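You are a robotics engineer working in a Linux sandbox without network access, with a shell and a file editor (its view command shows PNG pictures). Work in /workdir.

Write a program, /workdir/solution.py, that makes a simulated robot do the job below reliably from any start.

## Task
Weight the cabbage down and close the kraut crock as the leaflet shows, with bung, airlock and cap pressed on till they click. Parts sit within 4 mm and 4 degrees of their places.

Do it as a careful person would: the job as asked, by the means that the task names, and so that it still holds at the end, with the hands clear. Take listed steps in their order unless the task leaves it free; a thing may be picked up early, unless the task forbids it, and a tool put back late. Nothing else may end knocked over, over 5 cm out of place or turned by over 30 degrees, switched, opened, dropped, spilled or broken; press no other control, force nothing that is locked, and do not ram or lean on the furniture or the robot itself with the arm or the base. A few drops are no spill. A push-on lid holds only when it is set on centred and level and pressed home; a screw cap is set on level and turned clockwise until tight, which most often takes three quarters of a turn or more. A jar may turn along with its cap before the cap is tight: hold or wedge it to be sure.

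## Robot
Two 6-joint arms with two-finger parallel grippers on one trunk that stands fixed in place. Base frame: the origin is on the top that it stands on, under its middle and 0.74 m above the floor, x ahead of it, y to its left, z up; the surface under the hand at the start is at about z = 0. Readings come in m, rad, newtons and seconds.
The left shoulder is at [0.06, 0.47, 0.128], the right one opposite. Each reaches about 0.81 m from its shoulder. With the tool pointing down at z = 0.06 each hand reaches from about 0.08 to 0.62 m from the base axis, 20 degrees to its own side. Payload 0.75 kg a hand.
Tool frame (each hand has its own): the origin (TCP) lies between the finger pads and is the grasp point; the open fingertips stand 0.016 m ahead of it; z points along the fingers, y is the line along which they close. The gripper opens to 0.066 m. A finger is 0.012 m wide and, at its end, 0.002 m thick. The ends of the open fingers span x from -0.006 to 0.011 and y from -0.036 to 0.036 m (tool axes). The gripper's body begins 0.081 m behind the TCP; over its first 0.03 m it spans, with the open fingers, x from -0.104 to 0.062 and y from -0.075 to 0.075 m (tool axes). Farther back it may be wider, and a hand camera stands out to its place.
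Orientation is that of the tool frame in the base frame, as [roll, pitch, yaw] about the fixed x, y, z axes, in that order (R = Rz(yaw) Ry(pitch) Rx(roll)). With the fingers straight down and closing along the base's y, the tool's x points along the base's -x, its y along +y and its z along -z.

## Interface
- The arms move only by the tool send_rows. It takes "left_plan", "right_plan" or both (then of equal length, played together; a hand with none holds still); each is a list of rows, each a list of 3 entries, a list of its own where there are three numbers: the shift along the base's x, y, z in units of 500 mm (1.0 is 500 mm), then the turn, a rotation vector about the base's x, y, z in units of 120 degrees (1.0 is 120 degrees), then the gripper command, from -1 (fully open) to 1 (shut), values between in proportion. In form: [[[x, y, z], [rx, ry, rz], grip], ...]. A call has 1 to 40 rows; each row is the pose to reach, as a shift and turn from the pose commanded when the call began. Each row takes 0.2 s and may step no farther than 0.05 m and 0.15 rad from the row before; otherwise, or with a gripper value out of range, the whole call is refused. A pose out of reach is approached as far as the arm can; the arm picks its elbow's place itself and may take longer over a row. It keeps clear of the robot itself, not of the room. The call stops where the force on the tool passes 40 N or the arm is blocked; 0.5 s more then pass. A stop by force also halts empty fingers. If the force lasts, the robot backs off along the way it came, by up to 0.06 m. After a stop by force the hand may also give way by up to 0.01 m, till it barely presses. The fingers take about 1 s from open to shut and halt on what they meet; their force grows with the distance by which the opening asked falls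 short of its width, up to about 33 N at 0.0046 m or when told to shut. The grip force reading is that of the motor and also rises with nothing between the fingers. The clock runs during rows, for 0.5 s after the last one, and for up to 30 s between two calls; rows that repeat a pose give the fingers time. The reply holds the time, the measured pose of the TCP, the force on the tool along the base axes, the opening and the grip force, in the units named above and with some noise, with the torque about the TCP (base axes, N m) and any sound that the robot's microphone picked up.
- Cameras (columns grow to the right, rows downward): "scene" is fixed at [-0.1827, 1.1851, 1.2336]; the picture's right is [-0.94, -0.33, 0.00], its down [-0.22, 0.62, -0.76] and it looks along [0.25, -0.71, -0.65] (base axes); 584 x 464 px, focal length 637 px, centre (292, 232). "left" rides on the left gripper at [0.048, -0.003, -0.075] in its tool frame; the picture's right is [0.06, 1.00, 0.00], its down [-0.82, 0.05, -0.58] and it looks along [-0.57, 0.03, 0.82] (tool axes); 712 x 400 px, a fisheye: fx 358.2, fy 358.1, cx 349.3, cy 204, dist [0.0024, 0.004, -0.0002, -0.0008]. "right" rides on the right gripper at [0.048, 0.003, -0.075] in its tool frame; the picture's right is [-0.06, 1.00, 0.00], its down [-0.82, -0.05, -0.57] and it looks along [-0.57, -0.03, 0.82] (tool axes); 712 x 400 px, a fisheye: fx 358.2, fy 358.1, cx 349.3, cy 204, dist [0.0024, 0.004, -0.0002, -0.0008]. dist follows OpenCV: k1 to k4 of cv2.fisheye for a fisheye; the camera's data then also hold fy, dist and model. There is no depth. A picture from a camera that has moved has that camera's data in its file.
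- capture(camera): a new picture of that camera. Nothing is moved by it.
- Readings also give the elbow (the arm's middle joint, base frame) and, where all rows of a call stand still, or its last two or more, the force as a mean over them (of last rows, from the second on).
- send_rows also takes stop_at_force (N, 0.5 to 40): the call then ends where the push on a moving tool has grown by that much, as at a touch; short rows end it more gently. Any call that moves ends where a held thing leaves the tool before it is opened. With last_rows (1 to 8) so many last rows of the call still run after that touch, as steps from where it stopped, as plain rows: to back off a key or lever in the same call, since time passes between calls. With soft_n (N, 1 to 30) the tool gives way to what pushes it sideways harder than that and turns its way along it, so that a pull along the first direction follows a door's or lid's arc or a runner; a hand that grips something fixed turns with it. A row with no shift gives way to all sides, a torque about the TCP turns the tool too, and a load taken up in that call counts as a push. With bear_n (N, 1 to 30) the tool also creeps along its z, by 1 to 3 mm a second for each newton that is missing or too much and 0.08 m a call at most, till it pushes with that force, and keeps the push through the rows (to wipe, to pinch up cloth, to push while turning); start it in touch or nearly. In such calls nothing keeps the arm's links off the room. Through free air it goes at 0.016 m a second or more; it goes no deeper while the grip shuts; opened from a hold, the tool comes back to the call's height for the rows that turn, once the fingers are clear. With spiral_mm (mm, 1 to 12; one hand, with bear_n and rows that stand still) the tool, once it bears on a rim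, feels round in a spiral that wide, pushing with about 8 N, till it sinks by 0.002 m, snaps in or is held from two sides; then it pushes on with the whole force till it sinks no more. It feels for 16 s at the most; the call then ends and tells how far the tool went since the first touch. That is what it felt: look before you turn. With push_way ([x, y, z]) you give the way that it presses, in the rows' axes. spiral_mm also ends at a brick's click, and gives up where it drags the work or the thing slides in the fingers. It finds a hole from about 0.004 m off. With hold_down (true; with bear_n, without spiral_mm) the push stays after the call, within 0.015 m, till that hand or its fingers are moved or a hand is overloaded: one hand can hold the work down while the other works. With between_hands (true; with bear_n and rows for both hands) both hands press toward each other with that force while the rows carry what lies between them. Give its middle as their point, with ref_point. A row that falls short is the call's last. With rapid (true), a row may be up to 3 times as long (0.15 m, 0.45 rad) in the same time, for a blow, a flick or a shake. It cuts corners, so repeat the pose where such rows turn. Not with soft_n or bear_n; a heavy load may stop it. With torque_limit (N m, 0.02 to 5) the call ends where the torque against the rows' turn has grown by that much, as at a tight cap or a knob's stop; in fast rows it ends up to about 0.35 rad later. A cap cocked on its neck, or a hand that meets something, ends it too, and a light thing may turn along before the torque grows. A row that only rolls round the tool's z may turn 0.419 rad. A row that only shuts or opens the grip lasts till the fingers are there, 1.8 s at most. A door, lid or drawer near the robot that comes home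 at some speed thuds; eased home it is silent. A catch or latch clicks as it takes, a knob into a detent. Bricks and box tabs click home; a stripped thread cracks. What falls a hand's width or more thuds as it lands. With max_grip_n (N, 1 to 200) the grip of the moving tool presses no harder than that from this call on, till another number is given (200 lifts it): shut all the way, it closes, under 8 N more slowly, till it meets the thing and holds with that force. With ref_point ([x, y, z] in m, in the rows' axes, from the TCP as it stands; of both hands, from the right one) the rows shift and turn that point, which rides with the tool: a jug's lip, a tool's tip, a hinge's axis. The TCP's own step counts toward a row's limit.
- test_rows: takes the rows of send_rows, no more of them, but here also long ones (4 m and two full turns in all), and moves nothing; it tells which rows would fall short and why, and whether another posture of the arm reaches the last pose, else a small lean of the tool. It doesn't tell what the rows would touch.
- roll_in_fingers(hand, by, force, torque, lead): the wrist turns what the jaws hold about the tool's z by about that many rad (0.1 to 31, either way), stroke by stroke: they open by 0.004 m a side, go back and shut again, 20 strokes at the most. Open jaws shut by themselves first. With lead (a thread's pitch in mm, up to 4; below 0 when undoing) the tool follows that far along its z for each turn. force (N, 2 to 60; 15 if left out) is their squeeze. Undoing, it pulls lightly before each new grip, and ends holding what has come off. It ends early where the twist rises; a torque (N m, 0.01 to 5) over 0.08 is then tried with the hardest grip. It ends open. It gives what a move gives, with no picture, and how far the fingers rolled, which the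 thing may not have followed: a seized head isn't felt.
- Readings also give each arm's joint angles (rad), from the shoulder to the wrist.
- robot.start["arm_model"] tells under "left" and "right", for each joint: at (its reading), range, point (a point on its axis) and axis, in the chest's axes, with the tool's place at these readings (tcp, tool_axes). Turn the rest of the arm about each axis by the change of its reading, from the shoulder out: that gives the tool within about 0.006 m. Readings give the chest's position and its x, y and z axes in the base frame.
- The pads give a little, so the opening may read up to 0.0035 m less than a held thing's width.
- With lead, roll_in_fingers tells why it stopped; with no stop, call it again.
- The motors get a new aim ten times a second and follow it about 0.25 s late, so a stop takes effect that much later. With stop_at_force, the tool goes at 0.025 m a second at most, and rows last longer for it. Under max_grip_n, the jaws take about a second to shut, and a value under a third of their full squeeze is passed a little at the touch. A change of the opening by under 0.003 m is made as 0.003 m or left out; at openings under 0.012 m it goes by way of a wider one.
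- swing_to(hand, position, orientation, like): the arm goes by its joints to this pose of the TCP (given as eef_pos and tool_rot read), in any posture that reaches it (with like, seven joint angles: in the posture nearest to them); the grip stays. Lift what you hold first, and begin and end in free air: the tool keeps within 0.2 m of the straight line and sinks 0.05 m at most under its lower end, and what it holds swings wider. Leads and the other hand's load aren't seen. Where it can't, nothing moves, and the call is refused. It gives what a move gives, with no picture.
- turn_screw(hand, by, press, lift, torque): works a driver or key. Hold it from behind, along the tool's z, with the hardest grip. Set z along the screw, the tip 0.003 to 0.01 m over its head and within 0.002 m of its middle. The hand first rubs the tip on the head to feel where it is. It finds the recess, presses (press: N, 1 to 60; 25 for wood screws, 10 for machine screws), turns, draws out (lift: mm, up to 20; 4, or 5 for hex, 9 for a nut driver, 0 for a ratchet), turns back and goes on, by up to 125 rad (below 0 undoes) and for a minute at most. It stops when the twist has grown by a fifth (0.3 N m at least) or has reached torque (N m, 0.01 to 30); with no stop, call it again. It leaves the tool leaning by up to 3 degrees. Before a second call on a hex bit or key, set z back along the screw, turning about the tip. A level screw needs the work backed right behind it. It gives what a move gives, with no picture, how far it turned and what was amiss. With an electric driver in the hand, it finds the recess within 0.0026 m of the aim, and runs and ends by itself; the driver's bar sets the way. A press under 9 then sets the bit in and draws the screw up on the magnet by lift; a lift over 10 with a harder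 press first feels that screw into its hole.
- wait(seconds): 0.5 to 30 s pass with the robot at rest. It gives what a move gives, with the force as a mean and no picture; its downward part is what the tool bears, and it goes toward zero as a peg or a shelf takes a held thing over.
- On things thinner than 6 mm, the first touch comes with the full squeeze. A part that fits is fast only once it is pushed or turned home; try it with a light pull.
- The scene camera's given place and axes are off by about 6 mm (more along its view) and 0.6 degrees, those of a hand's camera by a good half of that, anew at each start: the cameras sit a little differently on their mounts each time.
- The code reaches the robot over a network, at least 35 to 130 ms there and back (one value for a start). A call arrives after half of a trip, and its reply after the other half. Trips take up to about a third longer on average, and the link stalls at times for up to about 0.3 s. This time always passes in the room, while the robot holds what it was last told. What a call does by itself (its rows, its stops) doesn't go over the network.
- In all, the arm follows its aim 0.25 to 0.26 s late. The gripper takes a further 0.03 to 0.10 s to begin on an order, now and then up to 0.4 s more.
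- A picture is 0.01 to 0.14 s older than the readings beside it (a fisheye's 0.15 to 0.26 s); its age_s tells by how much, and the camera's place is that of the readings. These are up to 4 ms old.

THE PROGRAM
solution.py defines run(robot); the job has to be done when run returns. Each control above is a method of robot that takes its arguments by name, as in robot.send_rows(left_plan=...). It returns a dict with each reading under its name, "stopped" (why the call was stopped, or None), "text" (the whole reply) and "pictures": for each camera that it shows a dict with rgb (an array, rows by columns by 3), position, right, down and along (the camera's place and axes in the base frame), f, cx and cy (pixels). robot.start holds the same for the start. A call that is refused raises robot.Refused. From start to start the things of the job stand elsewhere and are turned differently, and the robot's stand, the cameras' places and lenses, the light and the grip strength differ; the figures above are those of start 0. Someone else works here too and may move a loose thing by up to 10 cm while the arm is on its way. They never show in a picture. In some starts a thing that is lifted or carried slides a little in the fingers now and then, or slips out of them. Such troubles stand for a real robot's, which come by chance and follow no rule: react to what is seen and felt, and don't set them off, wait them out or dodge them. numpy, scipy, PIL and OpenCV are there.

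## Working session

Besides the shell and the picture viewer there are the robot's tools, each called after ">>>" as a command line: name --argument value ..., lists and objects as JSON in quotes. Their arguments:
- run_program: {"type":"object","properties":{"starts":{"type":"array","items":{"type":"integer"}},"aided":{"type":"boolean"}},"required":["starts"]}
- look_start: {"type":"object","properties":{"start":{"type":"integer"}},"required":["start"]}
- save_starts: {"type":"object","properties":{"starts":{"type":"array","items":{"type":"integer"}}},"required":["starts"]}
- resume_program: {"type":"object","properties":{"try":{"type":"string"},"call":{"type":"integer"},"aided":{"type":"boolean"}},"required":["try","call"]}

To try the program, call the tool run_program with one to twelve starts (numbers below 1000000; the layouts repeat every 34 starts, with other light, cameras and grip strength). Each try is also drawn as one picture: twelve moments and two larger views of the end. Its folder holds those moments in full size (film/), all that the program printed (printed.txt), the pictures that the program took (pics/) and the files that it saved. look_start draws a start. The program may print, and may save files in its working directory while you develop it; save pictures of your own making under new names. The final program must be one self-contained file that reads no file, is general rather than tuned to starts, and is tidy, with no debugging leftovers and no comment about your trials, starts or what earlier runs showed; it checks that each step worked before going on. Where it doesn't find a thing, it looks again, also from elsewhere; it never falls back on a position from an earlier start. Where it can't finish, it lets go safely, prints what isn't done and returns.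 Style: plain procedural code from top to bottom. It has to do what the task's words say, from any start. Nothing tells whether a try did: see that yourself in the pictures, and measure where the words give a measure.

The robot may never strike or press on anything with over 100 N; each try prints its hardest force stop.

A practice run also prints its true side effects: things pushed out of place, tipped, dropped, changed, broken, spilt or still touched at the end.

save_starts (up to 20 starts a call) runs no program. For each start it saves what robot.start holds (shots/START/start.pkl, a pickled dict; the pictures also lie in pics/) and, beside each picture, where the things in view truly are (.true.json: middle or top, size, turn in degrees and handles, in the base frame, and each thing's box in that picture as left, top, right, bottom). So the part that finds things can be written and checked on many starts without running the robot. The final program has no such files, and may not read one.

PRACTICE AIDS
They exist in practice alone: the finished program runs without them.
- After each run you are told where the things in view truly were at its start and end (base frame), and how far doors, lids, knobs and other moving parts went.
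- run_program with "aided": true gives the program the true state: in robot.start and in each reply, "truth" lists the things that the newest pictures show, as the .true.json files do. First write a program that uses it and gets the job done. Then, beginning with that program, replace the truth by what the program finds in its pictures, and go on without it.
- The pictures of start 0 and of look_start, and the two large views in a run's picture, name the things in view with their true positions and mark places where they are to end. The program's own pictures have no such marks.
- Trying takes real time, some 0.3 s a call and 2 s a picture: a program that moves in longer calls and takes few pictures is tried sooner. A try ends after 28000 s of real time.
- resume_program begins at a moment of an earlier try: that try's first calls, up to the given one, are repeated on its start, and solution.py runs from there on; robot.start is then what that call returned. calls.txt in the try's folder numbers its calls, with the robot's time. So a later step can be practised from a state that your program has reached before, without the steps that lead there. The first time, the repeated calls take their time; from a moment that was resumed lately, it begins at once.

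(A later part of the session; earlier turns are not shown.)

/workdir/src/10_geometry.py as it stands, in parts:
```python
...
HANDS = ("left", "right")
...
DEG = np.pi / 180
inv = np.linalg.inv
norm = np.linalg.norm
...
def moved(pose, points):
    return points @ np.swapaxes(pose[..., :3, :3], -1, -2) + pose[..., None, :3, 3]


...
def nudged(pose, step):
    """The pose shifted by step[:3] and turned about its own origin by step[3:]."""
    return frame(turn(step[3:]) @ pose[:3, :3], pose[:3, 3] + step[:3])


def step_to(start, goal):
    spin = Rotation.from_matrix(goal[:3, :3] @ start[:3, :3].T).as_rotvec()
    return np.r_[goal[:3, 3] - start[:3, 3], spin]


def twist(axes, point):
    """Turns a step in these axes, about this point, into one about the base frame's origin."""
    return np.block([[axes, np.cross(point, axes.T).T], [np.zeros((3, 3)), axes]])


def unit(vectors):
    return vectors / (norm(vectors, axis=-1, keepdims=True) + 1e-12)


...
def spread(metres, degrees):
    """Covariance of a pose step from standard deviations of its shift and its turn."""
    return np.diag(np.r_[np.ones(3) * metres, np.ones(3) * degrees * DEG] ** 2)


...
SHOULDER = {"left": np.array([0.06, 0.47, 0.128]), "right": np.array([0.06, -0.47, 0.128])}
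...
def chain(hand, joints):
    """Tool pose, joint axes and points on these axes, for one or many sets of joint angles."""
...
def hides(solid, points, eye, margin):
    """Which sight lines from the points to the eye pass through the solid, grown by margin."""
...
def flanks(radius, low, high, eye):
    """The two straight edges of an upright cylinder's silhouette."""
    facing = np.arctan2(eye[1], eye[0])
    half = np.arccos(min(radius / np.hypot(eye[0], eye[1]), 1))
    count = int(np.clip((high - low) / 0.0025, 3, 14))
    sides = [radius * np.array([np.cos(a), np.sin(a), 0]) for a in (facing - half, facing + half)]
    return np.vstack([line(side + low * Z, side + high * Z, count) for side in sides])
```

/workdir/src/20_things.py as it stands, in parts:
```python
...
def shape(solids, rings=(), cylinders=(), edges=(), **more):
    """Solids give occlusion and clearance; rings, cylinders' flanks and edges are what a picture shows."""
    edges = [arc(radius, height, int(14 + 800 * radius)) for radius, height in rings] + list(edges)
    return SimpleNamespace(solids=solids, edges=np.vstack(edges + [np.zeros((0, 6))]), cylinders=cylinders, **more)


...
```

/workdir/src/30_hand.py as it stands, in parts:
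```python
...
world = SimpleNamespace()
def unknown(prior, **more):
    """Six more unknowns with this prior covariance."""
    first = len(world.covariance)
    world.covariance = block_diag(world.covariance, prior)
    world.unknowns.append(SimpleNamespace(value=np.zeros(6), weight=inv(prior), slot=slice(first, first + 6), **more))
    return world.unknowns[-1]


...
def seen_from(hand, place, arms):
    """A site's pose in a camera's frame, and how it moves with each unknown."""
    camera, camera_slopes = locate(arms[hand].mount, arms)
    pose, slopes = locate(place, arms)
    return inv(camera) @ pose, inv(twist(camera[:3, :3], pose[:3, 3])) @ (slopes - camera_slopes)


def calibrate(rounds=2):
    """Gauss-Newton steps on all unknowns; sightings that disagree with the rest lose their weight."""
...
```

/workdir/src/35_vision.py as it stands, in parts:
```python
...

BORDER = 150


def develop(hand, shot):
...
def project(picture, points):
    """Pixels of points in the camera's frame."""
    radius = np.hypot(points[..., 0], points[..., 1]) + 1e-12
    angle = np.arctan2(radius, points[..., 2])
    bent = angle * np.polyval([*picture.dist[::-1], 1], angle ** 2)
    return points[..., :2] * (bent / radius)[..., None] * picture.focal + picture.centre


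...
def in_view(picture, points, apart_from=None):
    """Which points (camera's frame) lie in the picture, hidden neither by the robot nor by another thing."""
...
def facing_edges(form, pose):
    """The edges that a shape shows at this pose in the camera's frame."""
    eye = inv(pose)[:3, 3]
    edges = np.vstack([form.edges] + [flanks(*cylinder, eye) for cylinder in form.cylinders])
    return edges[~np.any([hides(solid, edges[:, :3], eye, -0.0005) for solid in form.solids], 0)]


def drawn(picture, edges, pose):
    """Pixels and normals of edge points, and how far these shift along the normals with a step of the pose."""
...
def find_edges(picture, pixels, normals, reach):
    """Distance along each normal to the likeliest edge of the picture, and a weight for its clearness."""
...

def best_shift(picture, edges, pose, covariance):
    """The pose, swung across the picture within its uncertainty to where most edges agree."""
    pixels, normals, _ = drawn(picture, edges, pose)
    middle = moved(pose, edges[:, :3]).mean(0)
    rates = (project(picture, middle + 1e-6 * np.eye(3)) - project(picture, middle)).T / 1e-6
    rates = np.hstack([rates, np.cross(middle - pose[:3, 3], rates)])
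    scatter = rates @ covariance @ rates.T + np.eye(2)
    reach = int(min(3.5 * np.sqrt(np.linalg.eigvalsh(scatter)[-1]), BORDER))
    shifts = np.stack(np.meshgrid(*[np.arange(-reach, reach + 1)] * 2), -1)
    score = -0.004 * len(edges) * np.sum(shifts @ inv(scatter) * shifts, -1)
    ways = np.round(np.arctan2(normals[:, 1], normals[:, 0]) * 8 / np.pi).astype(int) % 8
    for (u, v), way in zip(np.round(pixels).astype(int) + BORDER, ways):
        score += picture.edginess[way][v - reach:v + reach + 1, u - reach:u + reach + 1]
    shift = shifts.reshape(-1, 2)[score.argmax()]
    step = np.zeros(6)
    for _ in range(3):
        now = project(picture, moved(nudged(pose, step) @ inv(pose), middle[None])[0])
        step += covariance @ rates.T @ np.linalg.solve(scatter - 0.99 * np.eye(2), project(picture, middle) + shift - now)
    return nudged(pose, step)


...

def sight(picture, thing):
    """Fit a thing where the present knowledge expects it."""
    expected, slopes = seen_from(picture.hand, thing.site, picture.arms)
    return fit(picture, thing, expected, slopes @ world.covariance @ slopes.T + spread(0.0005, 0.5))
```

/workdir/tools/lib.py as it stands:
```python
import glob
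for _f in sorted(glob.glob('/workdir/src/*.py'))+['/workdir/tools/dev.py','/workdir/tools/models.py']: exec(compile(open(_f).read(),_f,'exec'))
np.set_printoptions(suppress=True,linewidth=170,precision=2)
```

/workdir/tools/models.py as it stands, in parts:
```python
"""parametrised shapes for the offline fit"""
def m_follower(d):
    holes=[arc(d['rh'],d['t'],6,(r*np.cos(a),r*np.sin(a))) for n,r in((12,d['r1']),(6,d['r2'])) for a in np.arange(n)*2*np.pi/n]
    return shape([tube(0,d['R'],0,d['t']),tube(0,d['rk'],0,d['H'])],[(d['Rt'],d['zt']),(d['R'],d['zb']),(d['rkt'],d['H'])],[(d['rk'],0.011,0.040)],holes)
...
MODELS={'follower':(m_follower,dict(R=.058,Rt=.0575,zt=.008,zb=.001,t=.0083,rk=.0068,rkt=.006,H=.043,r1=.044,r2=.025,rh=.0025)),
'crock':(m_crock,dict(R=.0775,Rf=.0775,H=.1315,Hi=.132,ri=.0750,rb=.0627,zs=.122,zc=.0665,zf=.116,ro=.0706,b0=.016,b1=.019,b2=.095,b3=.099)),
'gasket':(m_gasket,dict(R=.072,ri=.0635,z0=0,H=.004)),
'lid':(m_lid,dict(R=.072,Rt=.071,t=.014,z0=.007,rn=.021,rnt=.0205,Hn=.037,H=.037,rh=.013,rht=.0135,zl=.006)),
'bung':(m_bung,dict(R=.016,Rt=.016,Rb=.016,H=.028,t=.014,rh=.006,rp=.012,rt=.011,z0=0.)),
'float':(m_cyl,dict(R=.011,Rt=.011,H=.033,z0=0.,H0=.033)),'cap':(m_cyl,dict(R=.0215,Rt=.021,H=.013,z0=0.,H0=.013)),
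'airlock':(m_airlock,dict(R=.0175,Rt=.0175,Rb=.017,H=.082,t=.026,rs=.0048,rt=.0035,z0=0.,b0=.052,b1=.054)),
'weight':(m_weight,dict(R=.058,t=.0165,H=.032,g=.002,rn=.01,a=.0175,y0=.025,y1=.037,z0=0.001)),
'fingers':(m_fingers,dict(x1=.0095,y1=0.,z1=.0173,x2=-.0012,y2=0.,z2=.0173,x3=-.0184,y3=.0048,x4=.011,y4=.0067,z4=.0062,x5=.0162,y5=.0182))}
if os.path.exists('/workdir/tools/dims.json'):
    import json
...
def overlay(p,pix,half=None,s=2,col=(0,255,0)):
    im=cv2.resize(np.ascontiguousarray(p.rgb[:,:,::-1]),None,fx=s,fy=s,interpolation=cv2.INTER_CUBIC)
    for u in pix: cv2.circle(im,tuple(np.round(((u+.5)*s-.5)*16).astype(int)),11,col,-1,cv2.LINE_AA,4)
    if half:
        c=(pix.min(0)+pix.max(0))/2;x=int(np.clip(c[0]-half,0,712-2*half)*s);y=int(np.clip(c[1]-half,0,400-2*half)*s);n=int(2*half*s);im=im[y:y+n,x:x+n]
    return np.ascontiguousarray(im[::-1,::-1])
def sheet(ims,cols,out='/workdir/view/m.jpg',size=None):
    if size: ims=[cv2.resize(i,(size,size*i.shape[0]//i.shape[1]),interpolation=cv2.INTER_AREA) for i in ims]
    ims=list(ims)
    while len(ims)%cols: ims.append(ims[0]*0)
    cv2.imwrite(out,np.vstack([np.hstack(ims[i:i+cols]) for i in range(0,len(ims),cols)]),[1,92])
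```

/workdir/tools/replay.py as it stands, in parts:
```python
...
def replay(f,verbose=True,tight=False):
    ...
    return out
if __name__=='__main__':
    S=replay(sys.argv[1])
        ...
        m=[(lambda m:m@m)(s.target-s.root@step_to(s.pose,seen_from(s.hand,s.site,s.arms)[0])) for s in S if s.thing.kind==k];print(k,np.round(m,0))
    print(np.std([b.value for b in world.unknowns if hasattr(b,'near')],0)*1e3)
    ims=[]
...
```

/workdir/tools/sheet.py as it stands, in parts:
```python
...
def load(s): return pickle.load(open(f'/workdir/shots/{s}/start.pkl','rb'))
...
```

View /workdir/view/m.jpg

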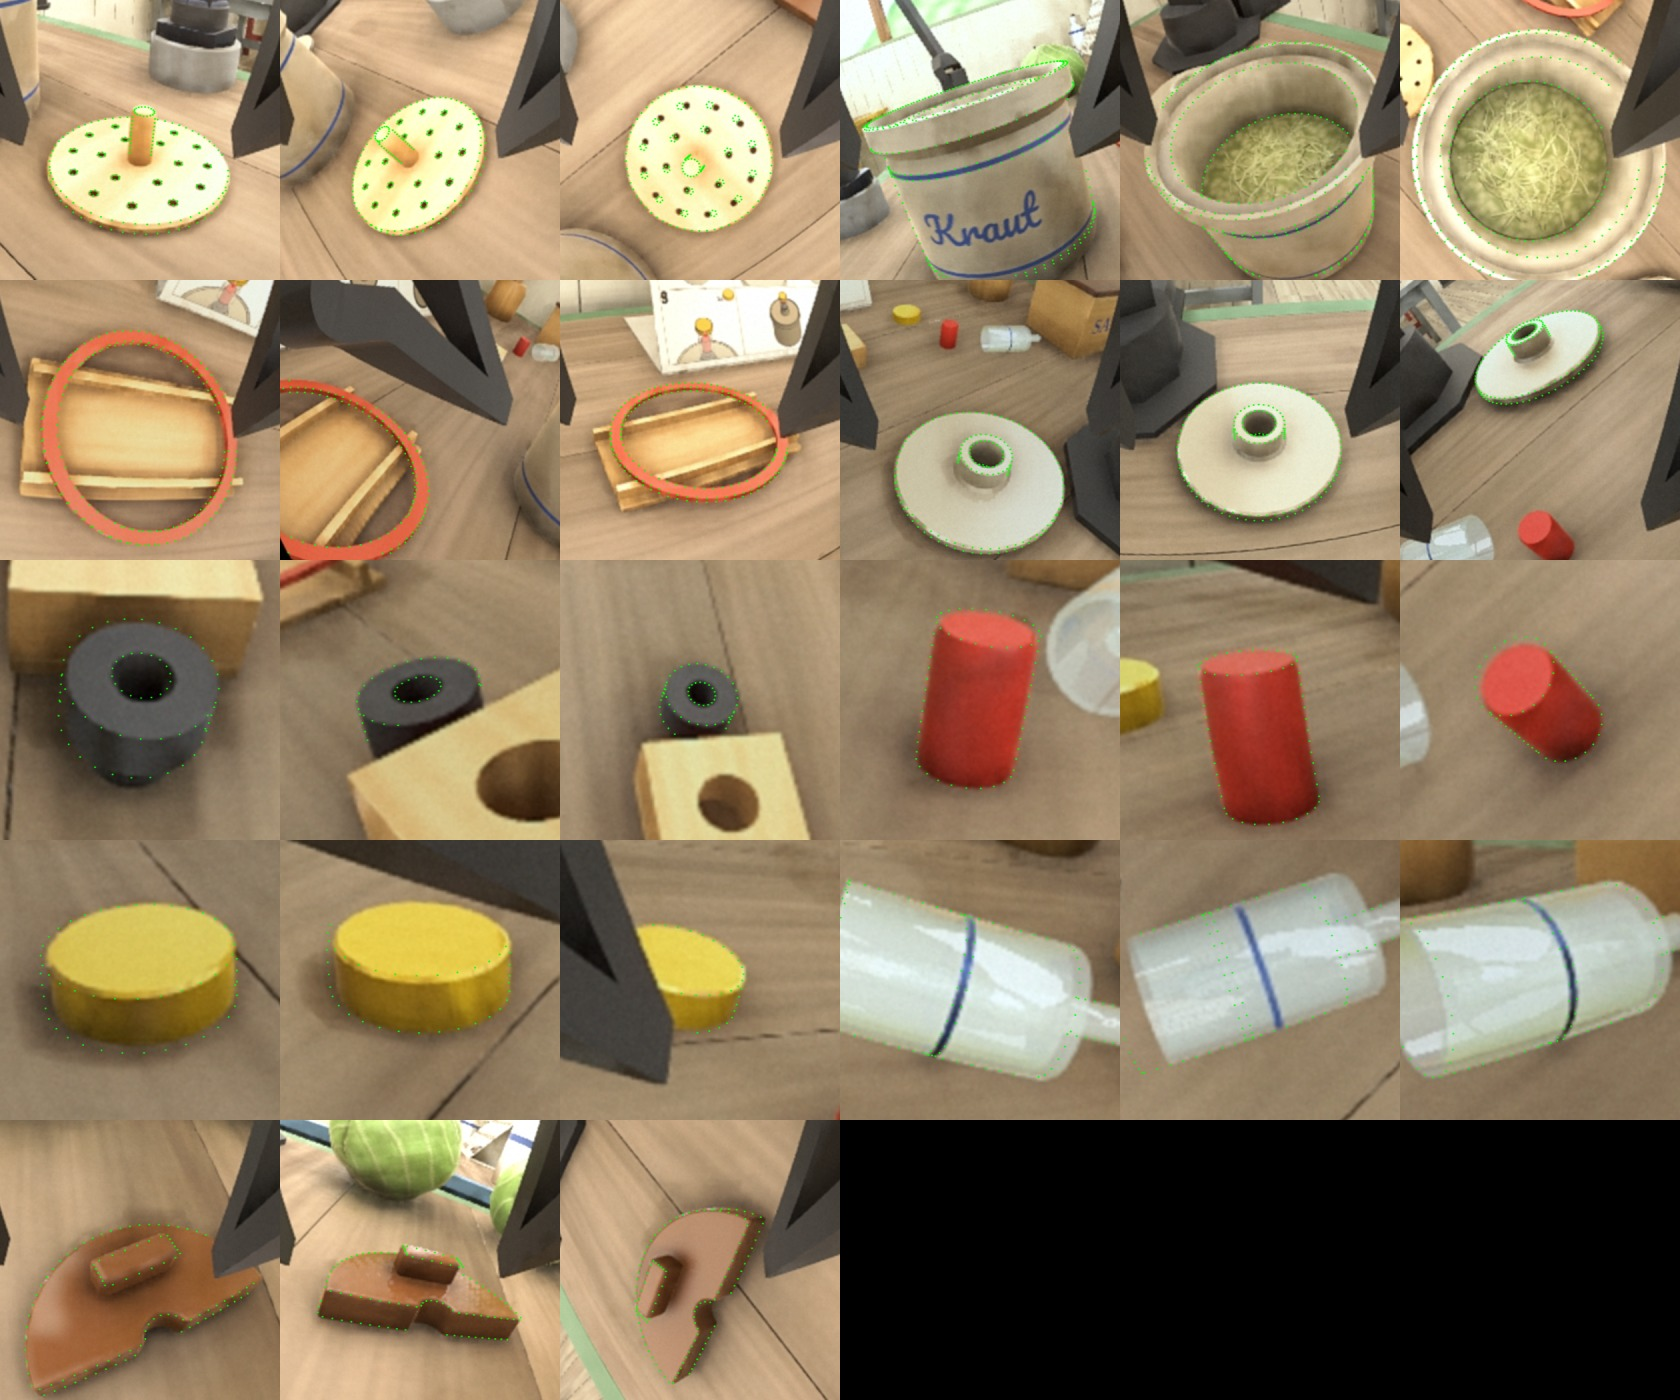

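```bash
cd /workdir; python - <<'E'
s=open('src/35_vision.py').read()
a=s.index('def best_shift(');b=s.index('def sight(')
s=s[:a]+'''def likely_poses(picture, edges, expected, covariance):
    """The poses within the uncertainty at which most edges agree, the best one first."""
    pixels, _, slopes = drawn(picture, edges, expected)
    middle = edges[:, :3].mean(0, keepdims=True)
    point = moved(expected, middle)
    centre = project(picture, point)[0]
    rates = (project(picture, point + 1e-6 * np.eye(3)) - centre).T / 1e-6
    rates = np.hstack([rates, np.cross(point - expected[:3, 3], rates)])
    scatter = rates @ covariance @ rates.T
    gain = covariance @ rates.T @ inv(scatter)
    reach = int(min(3.5 * np.sqrt(np.linalg.eigvalsh(scatter)[-1]) + 3, BORDER))
    shifts = np.stack(np.meshgrid(*[np.arange(-reach, reach + 1)] * 2), -1)
    penalty = 0.004 * np.sum(shifts @ inv(scatter + np.eye(2)) * shifts, -1, dtype=np.float32)

    def placed(step, shift):
        for _ in range(3):
            step = step + gain @ (centre + shift - project(picture, moved(nudged(expected, step), middle))[0])
        return nudged(expected, step)

    # Shifts across the picture are searched in full; size and turn are sampled.
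    rest = covariance - gain @ rates @ covariance
    count = int(min(3 * np.mean(np.sum(slopes @ rest * slopes, 1)), 40))
    scored = []
    for step in [np.zeros(6), *DICE.multivariate_normal(np.zeros(6), 1.5 * rest, count, check_valid="ignore")]:
        pixels, normals, _ = drawn(picture, edges, placed(step, 0))
        pixels = np.clip(np.round(pixels).astype(int), 0, np.array(picture.rgb.shape[1::-1]) - 1) + BORDER
        ways = np.round(np.arctan2(normals[:, 1], normals[:, 0]) * 8 / np.pi).astype(int) % 8
        score = sum(picture.edginess[way][v - reach:v + reach + 1, u - reach:u + reach + 1]
                    for (u, v), way in zip(pixels, ways)) / len(edges) - penalty
        scored.append((score.max(), placed(step, shifts.reshape(-1, 2)[score.argmax()])))
    return [pose for _, pose in sorted(scored, key=lambda pair: -pair[0])]


def shown_edges(picture, thing, pose):
    """The thing's edges that the picture should show, and their share of all that face the camera."""
    facing = facing_edges(thing.shape, pose)
    edges = facing[in_view(picture, moved(pose, facing[:, :3]), thing)]
    return edges, len(edges) / max(len(facing), 1) * (len(edges) > 12)


def refine(picture, thing, pose, expected, covariance):
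    """Draw a pose onto the picture's edges; gives a sighting."""
    weight = inv(covariance)
    for reach in (4, 3, 2, 1.5, 1.5):
        if reach in (4, 2):
            edges, share = shown_edges(picture, thing, pose)
            if share < 0.15:
                return None
        pixels, normals, slopes = drawn(picture, edges, pose)
        gaps, clearness = find_edges(picture, pixels, normals, reach)
        step = np.zeros(6)
        for width in reach * np.array([1, 0.6, 0.4, 0.3]):
            trust = clearness / (1 + ((gaps - slopes @ step) / width) ** 2) / (0.4 * reach) ** 2
            step = np.linalg.solve(weight + slopes.T * trust @ slopes,
                                   slopes.T @ (trust * gaps) - weight @ step_to(expected, pose))
        start, pose = pose, nudged(pose, step)
    # Blur and glare make things look a little larger or smaller, and rounded edges move with the light.
    size = norm(pixels - pixels.mean(0), axis=1).mean()
    depth = np.r_[pose[:3, 3] * 0.2 / size, 0, 0, 0]
    rows = np.linalg.qr(np.sqrt(trust)[:, None] * np.column_stack([slopes, gaps]), mode="r")[:6]
    blur = rows[:, :6] @ (np.outer(depth, depth) + spread(0.00015, 10 / size)) @ rows[:, :6].T
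    rows = np.linalg.solve(np.linalg.cholesky(np.eye(6) + blur), rows)
    surprise = step_to(expected, pose)
    return SimpleNamespace(hand=picture.hand, arms=picture.arms, site=thing.site, settled=False, pose=start,
                           root=rows[:, :6], target=rows[:, 6], found=pose, pixels=pixels, share=share,
                           quality=np.mean(clearness * np.exp(-((gaps - slopes @ step) / 0.9) ** 2)),
                           surprise=surprise @ weight @ surprise)


def fit(picture, thing, expected, covariance):
    """The best fit of a thing near its expected pose; None if too little of it is in view."""
    edges, share = shown_edges(picture, thing, expected)
    if share < 0.15:
        return None
    fits = [refine(picture, thing, pose, expected, covariance)
            for pose in likely_poses(picture, edges, expected, covariance)[:3]]
    return max(filter(None, fits), key=lambda sighting: sighting.quality, default=None)


'''+s[b:]
s=s.replace("BORDER = 150\n","BORDER = 150\nDICE = np.random.default_rng(0)\n")
open('src/35_vision.py','w').write(s)
s=open('tools/models.py').read()
s=s.replace("b0=.016,b1=.019,b2=.095,b3=.099","b0=.010,b1=.0125,b2=.1015,b3=.1045").replace("b0=.052,b1=.054","b0=.048,b1=.0495")
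open('tools/models.py','w').write(s)
E
cat > tools/ba.py <<'E'
"""offline bundle adjustment of the dimensions"""
exec(open('/workdir/tools/replay.py').read().split("if __name__")[0])
import json
LOC=np.array([0.002,0.002,0.002,0.006,0.006,0.006])*float(sys.argv[1])
def local_error(read): return unknown(np.diag(LOC**2),near=read)
keys=[(k,a) for k in MODELS for a in MODELS[k][1] if a!='H0' and not(k=='fingers' and a[0]=='y' and a!='y4' and a!='y5' and a!='y3')];idx={ka:i for i,ka in enumerate(keys)};D=len(keys)
W=[]
for f in('runs/008_start18/rec.pkl','runs/008_start29/rec.pkl'):
    S=replay(f,False);W.append((dict(vars(world)),S));print(f,len(S))
def build(s,d): return MODELS[s.thing.kind][0](d,*([s.arms[s.hand].width] if s.thing.kind=='fingers' else []))
def alledges(sh,eye): return np.vstack([sh.edges]+[flanks(*c,eye) for c in sh.cylinders])
for it,reach in enumerate((4,3,3,2,2,1.5,1.5,1.5)):
    Hd=np.eye(D)/0.002**2;gd=np.zeros(D);keep=[];stat={}
    for w,S in W:
        vars(world).update(w);N=len(world.covariance);H=block_diag(*(b.weight for b in world.unknowns),np.zeros((D,D)));g=-H@np.r_[np.concatenate([b.value for b in world.unknowns]),np.zeros(D)]
        for s in S:
            k=s.thing.kind;d=MODELS[k][1];sh=build(s,d);pose,sl=seen_from(s.hand,s.site,s.arms);eye=inv(pose)[:3,3];E=alledges(sh,eye)
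            v=~np.any([hides(so,E[:,:3],eye,-0.0005) for so in sh.solids],0)&in_view(s.picture,moved(pose,E[:,:3]),s.thing)
            pix,nr,slopes=drawn(s.picture,E[v],pose);gaps,cl=find_edges(s.picture,pix,nr,reach);s.pixels=pix
            tr=cl/(1+(gaps/(0.35*reach))**2)/0.6**2;ks=[a for a in d if (k,a) in idx];Jd=np.zeros((v.sum(),len(ks)))
            for j,a in enumerate(ks):
                E2=alledges(build(s,{**d,a:d[a]+1e-7}),eye)
                if len(E2)==len(E): Jd[:,j]=slopes[:,:3]*((E2-E)[v,:3]@pose[:3,:3].T/1e-7)@np.ones(3)
            R=np.linalg.qr(np.sqrt(tr)[:,None]*np.c_[slopes,Jd,gaps],mode='r');A=np.zeros((len(R),N+D));A[:,:N]=R[:,:6]@sl;A[:,[N+idx[k,a] for a in ks]]=R[:,6:-1]
            nz=np.nonzero(abs(A).sum(0))[0];H[np.ix_(nz,nz)]+=A[:,nz].T@A[:,nz];g+=A.T@R[:,-1];stat.setdefault(k,[]).append(np.mean(cl*np.exp(-(gaps/.9)**2)))
        K=np.linalg.solve(H[:N,:N],np.c_[H[:N,N:],g[:N]]);Hd+=H[N:,N:]-H[N:,:N]@K[:,:-1];gd+=g[N:]-H[N:,:N]@K[:,-1];keep.append(K)
    dx=np.linalg.solve(Hd,gd)
    for (k,a),x in zip(keys,dx): MODELS[k][1][a]+=x
    for (w,S),K in zip(W,keep):
        st=K[:,-1]-K[:,:-1]@dx
        for b in w['unknowns']: b.value=b.value+st[b.slot]
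    print(it,{k:round(np.mean(v),2).item() for k,v in stat.items()})
sd=np.sqrt(np.diag(inv(Hd)))
for k in MODELS: print(k,' '.join(f'{a}={v*1e3:.2f}'+('?' if (k,a) in idx and sd[idx[k,a]]>2.5e-4 else '') for a,v in MODELS[k][1].items()))
json.dump({k:v[1] for k,v in MODELS.items()},open('tools/dims.json','w'))
out=[]
for w,S in W:
    for h,a in w['arms'].items():
        print(h,a.offsets.value/DEG,a.mount.value[:3]*1e3,a.mount.value[3:]/DEG)
        B={id(s.arms[h].local):(s.arms[h].local,s.i) for s in S if s.hand==h};print('  local',np.std([b.value for b,_ in B.values()],0)*1e3)
        out.append((h,np.array([b.near for b,_ in B.values()]),np.array([b.value for b,_ in B.values()]),[i for _,i in B.values()]))
pickle.dump(out,open('/tmp/loc.pkl','wb'))
ims=[]
for k in MODELS:
    c=sorted([s for w,S in W for s in S if s.thing.kind==k and k!='fingers' and s.share>.8],key=lambda s:norm(s.found[:3,3]))[:9:3]
    ims+=[overlay(s.picture,s.pixels,*((130,1.6) if k in('crock','gasket','lid','follower','weight') else (70,3))) for s in c]
sheet(ims,6,size=280)
E
export OMP_NUM_THREADS=1 OPENBLAS_NUM_THREADS=1; time python tools/ba.py 1
```

```text
runs/008_start18/rec.pkl 123
runs/008_start29/rec.pkl 100
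0 {'fingers': 0.62, 'follower': 0.55, 'weight': 0.4, 'crock': 0.36, 'gasket': 0.67, 'bung': 0.54, 'lid': 0.47, 'float': 0.54, 'cap': 0.49, 'airlock': 0.38}
1 {'fingers': 0.89, 'follower': 0.67, 'weight': 0.48, 'crock': 0.47, 'gasket': 0.76, 'bung': 0.7, 'lid': 0.59, 'float': 0.72, 'cap': 0.73, 'airlock': 0.48}
2 {'fingers': 0.91, 'follower': 0.68, 'weight': 0.5, 'crock': 0.52, 'gasket': 0.77, 'bung': 0.72, 'lid': 0.63, 'float': 0.77, 'cap': 0.76, 'airlock': 0.51}
3 {'fingers': 0.92, 'follower': 0.69, 'weight': 0.52, 'crock': 0.55, 'gasket': 0.78, 'bung': 0.73, 'lid': 0.67, 'float': 0.78, 'cap': 0.76, 'airlock': 0.51}
4 {'fingers': 0.92, 'follower': 0.69, 'weight': 0.52, 'crock': 0.56, 'gasket': 0.78, 'bung': 0.73, 'lid': 0.68, 'float': 0.78, 'cap': 0.76, 'airlock': 0.52}
5 {'fingers': 0.91, 'follower': 0.7, 'weight': 0.53, 'crock': 0.56, 'gasket': 0.78, 'bung': 0.73, 'lid': 0.68, 'float': 0.79, 'cap': 0.76, 'airlock': 0.53}
6 {'fingers': 0.91, 'follower': 0.7, 'weight': 0.53, 'crock': 0.56, 'gasket': 0.78, 'bung': 0.73, 'lid': 0.68, 'float': 0.79, 'cap': 0.76, 'airlock': 0.55}
7 {'fingers': 0.91, 'follower': 0.7, 'weight': 0.53, 'crock': 0.56, 'gasket': 0.78, 'bung': 0.73, 'lid': 0.68, 'float': 0.79, 'cap': 0.76, 'airlock': 0.59}
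follower R=58.06 Rt=57.28 zt=6.93? zb=0.20? t=6.75? rk=7.83 rkt=5.95 H=42.74? r1=44.00 r2=25.00 rh=2.33
crock R=78.12 Rf=77.98 H=130.18? Hi=131.01? ri=75.13 rb=62.59 zs=121.11? zc=65.93? zf=115.09? ro=70.10 b0=4.46? b1=4.49? b2=97.48? b3=103.32?
gasket R=72.35 ri=63.07 z0=0.21? H=3.93?
lid R=71.84 Rt=72.13 t=11.86? z0=5.52? rn=20.56 rnt=20.65 Hn=35.23? H=35.76? rh=12.13 rht=14.12 zl=6.50?
bung R=15.77 Rt=15.81 Rb=15.78 H=27.96? t=14.20? rh=6.64 rp=11.49 rt=10.39? z0=0.59?
float R=10.88 Rt=10.06 H=32.72? z0=-0.23? H0=33.00
cap R=20.80 Rt=20.90 H=12.29? z0=0.30? H0=13.00
airlock R=17.55 Rt=17.50 Rb=17.75 H=80.85? t=25.87? rs=4.55 rt=3.52 z0=-1.16? b0=49.90? b1=49.91?
weight R=57.22 t=17.69? H=32.59? g=2.45 rn=10.72 a=17.24 y0=27.10 y1=38.36 z0=1.22?
fingers x1=9.50? y1=0.00 z1=16.39? x2=-1.76 y2=0.00 z2=16.50? x3=-16.47? y3=3.58? x4=11.00? y4=4.55? z4=5.30? x5=16.28? y5=14.73?
left [-0.2   0.18 -0.01 -0.12 -0.33 -6.59] [ 1.67 -2.68 -1.48] [-0.29 -0.3  -0.25]
  local [1.87 1.63 1.19 2.1  1.8  2.82]
right [ 0.92  0.65 -0.34 -3.28  1.28  3.49] [-2.49 -2.11 -1.29] [-0.09 -0.29  0.16]
  local [2.97 3.89 4.05 8.27 5.11 4.84]
left [-0.07  0.06  0.08  0.51  0.06  4.52] [-0.95 -1.79 -0.87] [ 0.2  -0.23  0.01]
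  local [1.31 1.56 1.55 1.99 2.34 3.42]
right [ 0.12 -0.32  0.1   0.73 -0.79  5.17] [-3.88  1.83 -0.9 ] [-0.22 -0.27  0.25]
  local [1.4  1.45 1.83 3.72 3.42 3.11]
real	0m39.717s
user	0m36.667s
sys	0m3.058s
```

View /workdir/view/m.jpg

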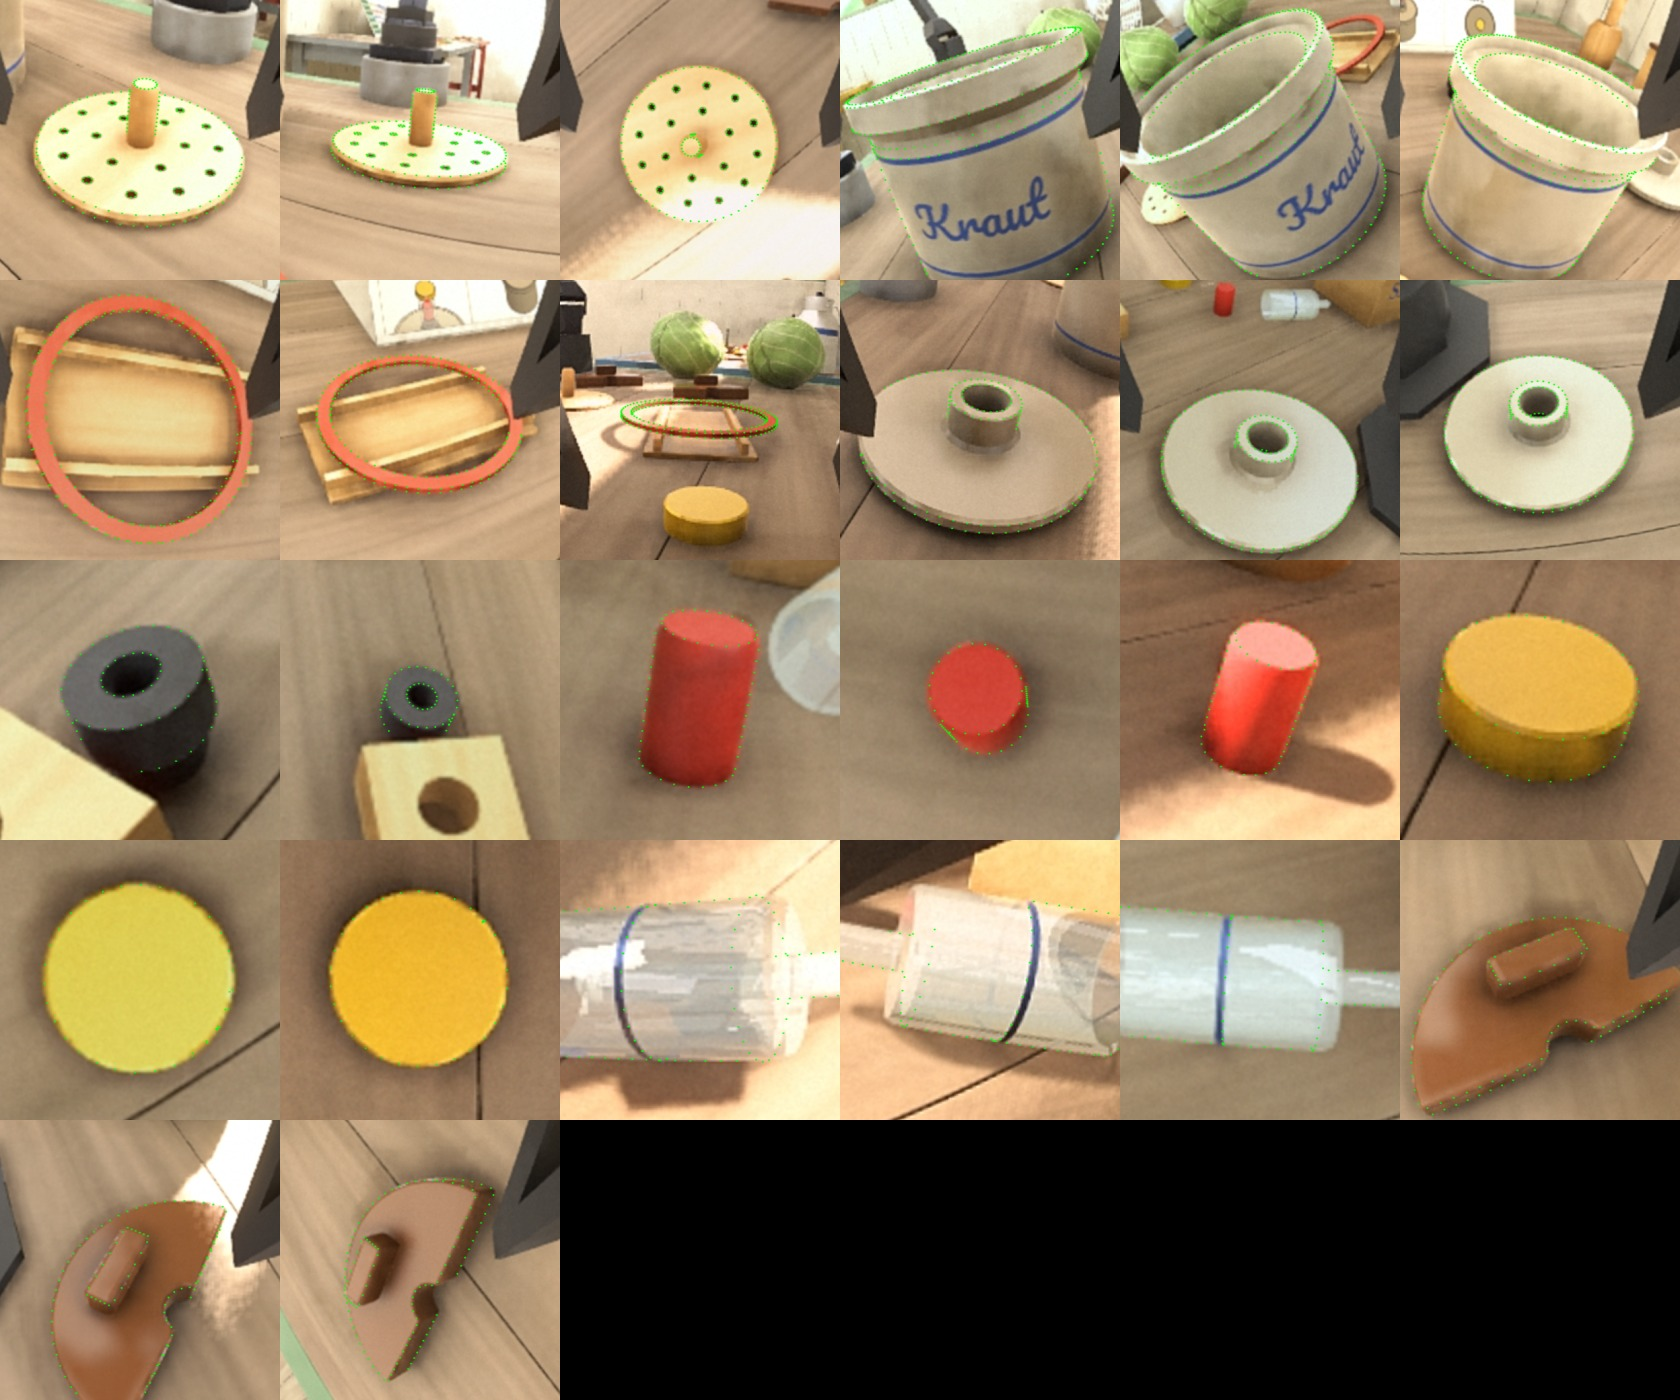

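```bash
cd /workdir; python - <<'E'
exec(open('/workdir/tools/lib.py').read())
out=pickle.load(open('/tmp/loc.pkl','rb'))
h,Q,V,I=out[1]
for q,v,i in zip(Q,V,I): print(i,q,(v*1e3).round(1))
E
```

```text
72 [ 1.53  0.18  1.1  -0.56  1.94 -1.39] [-3.   7.4  4.7 -8.  -1.1 -9.5]
75 [ 1.38  0.07  1.23 -0.03  1.81  1.41] [  3.9  10.    4.2 -12.5  -0.3   1.3]
77 [ 0.24 -0.62  2.23  1.03  1.4   1.54] [  2.2   3.9   4.2   1.7 -11.2  -6.5]
80 [ 0.65  0.57  0.65  0.44  2.08 -2.28] [-4.7 -1.3 -1.5 -1.8 -0.9 14.2]
82 [ 0.39  0.25  1.34  0.6   1.75 -2.34] [-1.9  1.2 -5.3  0.4 -1.4  3.4]
84 [ 0.62 -0.7   2.51  0.77  0.95 -0.54] [  2.8   9.4   6.5  -4.2 -16.6  -3.8]
86 [ 0.26 -0.1   2.27  0.98  1.32 -1.88] [ 1.7 -0.8 -0.3  0.3 -8.8  3.9]
88 [ 1.2  -0.69  2.26 -0.33  1.49 -1.69] [-1.3  2.8  6.9 -9.6  1.2  2. ]
90 [ 0.4  -0.18  1.92  0.14  1.59 -2.76] [-1.2  0.1 -1.7  1.1 -1.5 -1.6]
93 [ 1.44 -0.19  1.98 -0.11  1.66  2.06] [-3.7  2.7  7.4 -9.8 -0.8 -0.2]
95 [-0.33 -0.11  2.43  0.45  1.45 -2.02] [ 4.5 -3.2  2.2 14.  -0.9  0.9]
97 [-0.78 -0.33  2.49  0.43  1.55 -2.57] [ 7.2 -1.4  6.9 21.4 -3.1 -8.2]
100 [0.46 0.31 1.68 0.46 1.14 2.25] [-0.8  0.3 -0.2 -4.9 -3.4  0.3]
102 [ 0.77  0.69  1.03 -0.07  1.72  2.28] [  0.3   1.   -1.9 -14.1   2.5  -1.6]
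105 [ 0.47  0.68  1.12  0.33  1.67 -1.93] [-3.6 -3.7 -4.2 -0.5  0.6  6.4]
107 [ 0.34  0.04  2.16  0.74  0.76 -1.23] [ 0.6 -0.2 -0.2 -3.4 -5.2  9.1]
109 [ 0.29  0.91  0.86  0.65  1.89 -2.64] [-4.9 -4.4 -6.8  6.   0.8 12. ]
112 [ 0.04  0.07  1.94  0.04  1.34 -0.2 ] [ 1.4 -4.4 -2.4  7.2  2.7 -2.9]
114 [ 0.23  0.3   1.62 -0.18  1.56 -2.37] [ 1.1 -3.6 -5.8  1.9  5.6 -0.7]
116 [-0.11  0.59  1.32  0.13  1.95 -1.3 ] [ 2.6 -5.2 -8.1 11.6  5.8 -0.2]
118 [ 0.7   0.02  2.22 -0.64  1.22  1.55] [-1.8  0.2 -0.4 -5.   5.  -2.5]
120 [ 0.59  0.36  1.87 -0.53  1.51  2.18] [-0.6 -2.1 -2.3 -6.   6.5 -0.5]
122 [-0.04  0.41  1.53  0.21  1.48  0.4 ] [ 2.1 -6.6 -5.9  7.8  4.9  0.9]
124 [0.1  0.04 1.94 0.03 1.06 0.46] [ 1.4 -3.  -1.8  6.   0.8 -1. ]
126 [-0.26  0.13  1.99  0.55  1.01 -2.08] [ 3.8 -3.9 -1.7 10.3  2.9  0.6]
129 [ 0.46  0.61  1.4  -0.5   1.64  2.35] [-0.  -3.8 -2.1 -5.8  4.  -1.5]
131 [ 0.63  0.28  2.04 -0.89  1.12  2.4 ] [-2.1 -1.8 -0.9 -4.   7.8 -3.6]
133 [-0.18 -0.11  2.06  0.04  1.4   0.52] [ 2.4 -0.7 -1.  13.1 -0.4 -2.7]
135 [ 0.04 -0.54  2.47 -0.19  1.04  0.46] [ 1.7  1.5  1.4  8.8 -4.  -5.6]
137 [ 0.32  0.    2.16 -0.43  1.28  2.77] [ 1.3 -1.6 -1.8  0.7  3.2  0. ]
139 [ 0.75 -0.38  2.69 -0.85  1.11  1.59] [-4.   3.5  4.3 -8.9  0.6 -0.2]
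141 [ 0.91 -0.06  2.62 -0.91  1.22  2.51] [ -6.6   3.5   3.6 -11.4   8.    1.4]
143 [ 0.68 -0.18  1.9  -0.27  1.34 -0.67] [-0.2  3.3  2.6 -2.4 -1.7 -0.4]
145 [ 0.42 -0.43  2.34  0.19  0.87  0.04] [-0.1  1.2  1.2 -0.8 -1.1 -1.9]
```

```bash
cd /workdir; python - <<'E'
import json
d=json.load(open('tools/dims.json'))
d['crock'].update(b0=.0155,b1=.018,b2=.1005,b3=.1035);d['airlock'].update(b0=.0485,b1=.0505)
json.dump(d,open('tools/dims.json','w'))
E
cat > tools/errm.py <<'E'
exec(open('/workdir/tools/replay.py').read().split("if __name__")[0])
LOC=np.array([0.003,0.003,0.003,0.008,0.008,0.008])
def local_error(read): return unknown(np.diag(LOC**2),near=read)
loc0=locate
def feats(h,q):
    T,ax,pt=chain(h,q);J=np.hstack([np.cross(pt,ax),ax]).T
    com=[pt[2],pt[3],pt[3]+0.1*T[:3,2]];G=np.array([np.cross(ax,p-pt)[:,2] for p in com]);G[0,2:]=0;G[1,3:]=0;g=np.array([.8,.8,1.2])@G
    links=np.zeros((6,6));links[:3,0]=unit(pt[2]-pt[1]);links[:3,1]=ax[3];links[:3,2]=ax[1];links[:3,3]=ax[4];links[:3,4]=np.cross(ax[1],Z);links[:3,5]=np.cross(ax[1],ax[3])
    sk=np.array([np.cross(ax[0],ax[1]),unit(pt[2]-pt[1]),np.cross(ax[1],pt[2]-pt[1])/.3,np.cross(ax[2],ax[3]),np.cross(ax[3],ax[4]),np.cross(ax[4],ax[5])])
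    return dict(base=(twist(np.eye(3),SHOULDER[h]),[.005]*3+[.02]*3),gain=(J*q,[.02]*6),flex=(J*g,[.05]*3+[.2]*3),links=(links,[.003]*6),skew=(np.hstack([np.cross(pt[[1,2,2,3,3,3]],sk),sk]).T,[.01]*6),sin=(J*np.sin(q),[.02]*6),cos=(J*np.cos(q),[.02]*6))
def locate2(place,arms):
    pose,sl=loc0(place,arms)
    if place.holder and EX:
        F=feats(place.holder,arms[place.holder].read);t=np.zeros(6)
        for n,b in EX[place.holder].items(): sl[:,b.slot]=F[n][0];t+=F[n][0]@b.value
        pose=nudged(pose,inv(twist(np.eye(3),pose[:3,3]))@t)
    return pose,sl
for f in sys.argv[1:]:
    EX={};locate=loc0;S=replay(f,False);locate=locate2;n0=len(world.unknowns);C0=world.covariance
    for b in world.unknowns:
        if hasattr(b,'near'): b.weight=np.diag(1/np.array([.0006,.0008,.0008,.002,.002,.002])**2)
    for ex in ([],['base'],['gain'],['flex'],['links'],['skew'],['base','flex'],['base','gain'],['base','links','skew'],['base','flex','gain','links','skew']):
        del world.unknowns[n0:];world.covariance=C0
        EX={h:{n:unknown(np.diag(np.square(feats(h,np.ones(6))[n][1]))) for n in ex} for h in HANDS};calibrate(5)
        o=''
        for h in HANDS:
            m=[(lambda m:m@m)(s.target-s.root@step_to(s.pose,seen_from(s.hand,s.site,s.arms)[0])) for s in S if s.hand==h]
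            B={id(s.arms[h].local):s.arms[h].local for s in S if s.hand==h};o+=f' {h} chi {np.mean(np.minimum(m,30)):.1f} loc {np.mean([b.value@b.weight@b.value for b in B.values()]):.1f}'
        print(f[-10:-8],ex,o)
        if len(ex) in(1,5) and ex[0] in('base','flex'):
            for h in HANDS: print('      ',h,{n:(b.value*1e3).round(1).tolist() for n,b in EX[h].items()})
E
export OMP_NUM_THREADS=1 OPENBLAS_NUM_THREADS=1; (python tools/errm.py runs/008_start18/rec.pkl > /tmp/a.txt &  python tools/errm.py runs/008_start29/rec.pkl > /tmp/b.txt; wait); cat /tmp/a.txt /tmp/b.txt
```

```text
18 []  left chi 7.2 loc 2.0 right chi 9.6 loc 15.0
18 ['base']  left chi 6.1 loc 0.7 right chi 4.1 loc 0.8
       left {'base': [-0.4, 1.5, 1.0, 0.7, -8.1, 0.1]}
       right {'base': [6.6, 2.2, 1.1, -4.9, -18.3, 11.5]}
18 ['gain']  left chi 6.9 loc 1.5 right chi 8.8 loc 8.3
18 ['flex']  left chi 6.9 loc 1.8 right chi 10.0 loc 12.4
       left {'flex': [0.0, 0.8, -8.3, 2.3, -14.5, -0.0]}
       right {'flex': [0.0, 16.3, -0.6, 70.5, 53.5, 0.0]}
18 ['links']  left chi 6.3 loc 1.8 right chi 6.9 loc 8.9
18 ['skew']  left chi 6.5 loc 1.6 right chi 10.9 loc 11.2
18 ['base', 'flex']  left chi 6.0 loc 0.7 right chi 4.1 loc 0.7
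18 ['base', 'gain']  left chi 6.1 loc 0.7 right chi 4.0 loc 0.6
18 ['base', 'links', 'skew']  left chi 5.9 loc 0.7 right chi 4.1 loc 0.6
18 ['base', 'flex', 'gain', 'links', 'skew']  left chi 5.6 loc 0.6 right chi 3.9 loc 0.5
       left {'base': [0.2, 0.9, 0.8, 0.1, -4.9, 3.5], 'flex': [0.0, 9.5, -0.8, 45.2, -16.0, 0.0], 'gain': [3.2, -1.5, -3.8, -4.0, 1.7, -0.4], 'links': [1.6, 0.1, -0.8, -0.5, -2.2, 1.4], 'skew': [-0.8, -0.2, 1.4, 0.4, 1.0, 0.6]}
       right {'base': [6.6, 2.3, 1.4, -4.8, -18.6, 11.8], 'flex': [0.0, -11.7, -0.2, 15.3, -23.8, 0.0], 'gain': [-0.1, -10.4, 1.1, -2.7, 1.0, -0.9], 'links': [0.2, 0.3, -0.7, 0.2, -1.0, 0.4], 'skew': [-0.9, 1.4, 1.0, 3.2, 2.5, 0.4]}
29 []  left chi 7.7 loc 1.2 right chi 6.3 loc 2.9
29 ['base']  left chi 7.3 loc 1.2 right chi 4.7 loc 0.6
       left {'base': [1.1, -0.8, 0.7, 2.8, 2.1, -0.8]}
       right {'base': [-4.4, 0.0, -1.2, -1.8, 10.4, -2.3]}
29 ['gain']  left chi 7.5 loc 1.0 right chi 5.9 loc 2.0
29 ['flex']  left chi 7.5 loc 1.1 right chi 6.2 loc 2.3
       left {'flex': [0.0, 0.1, -10.1, 17.9, 32.4, 0.0]}
       right {'flex': [0.0, -3.4, 22.4, -45.9, -64.8, -0.0]}
29 ['links']  left chi 7.3 loc 1.0 right chi 5.8 loc 2.1
29 ['skew']  left chi 7.6 loc 1.1 right chi 6.2 loc 2.8
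29 ['base', 'flex']  left chi 7.1 loc 1.2 right chi 4.6 loc 0.5
29 ['base', 'gain']  left chi 7.2 loc 1.1 right chi 4.5 loc 0.6
29 ['base', 'links', 'skew']  left chi 7.0 loc 1.0 right chi 4.6 loc 0.5
29 ['base', 'flex', 'gain', 'links', 'skew']  left chi 6.7 loc 0.9 right chi 4.5 loc 0.5
       left {'base': [1.2, -0.8, -0.4, 3.2, 2.9, -0.6], 'flex': [0.0, -7.8, -9.1, 6.8, 13.8, 0.0], 'gain': [-0.8, -6.8, 0.8, -0.5, 5.9, -0.4], 'links': [0.8, -1.4, 0.3, -1.2, -0.1, 0.5], 'skew': [-0.0, 0.8, -1.3, -0.9, 0.7, 1.1]}
       right {'base': [-3.6, 0.3, 0.1, -2.0, 13.5, -2.3], 'flex': [0.0, 7.9, 0.5, 21.8, -10.5, -0.0], 'gain': [1.1, 0.1, -3.8, -2.8, -1.7, 0.1], 'links': [-0.0, 0.2, -0.8, 0.5, -0.8, 1.1], 'skew': [2.9, 1.0, 1.4, 2.2, 1.9, 2.9]}
```

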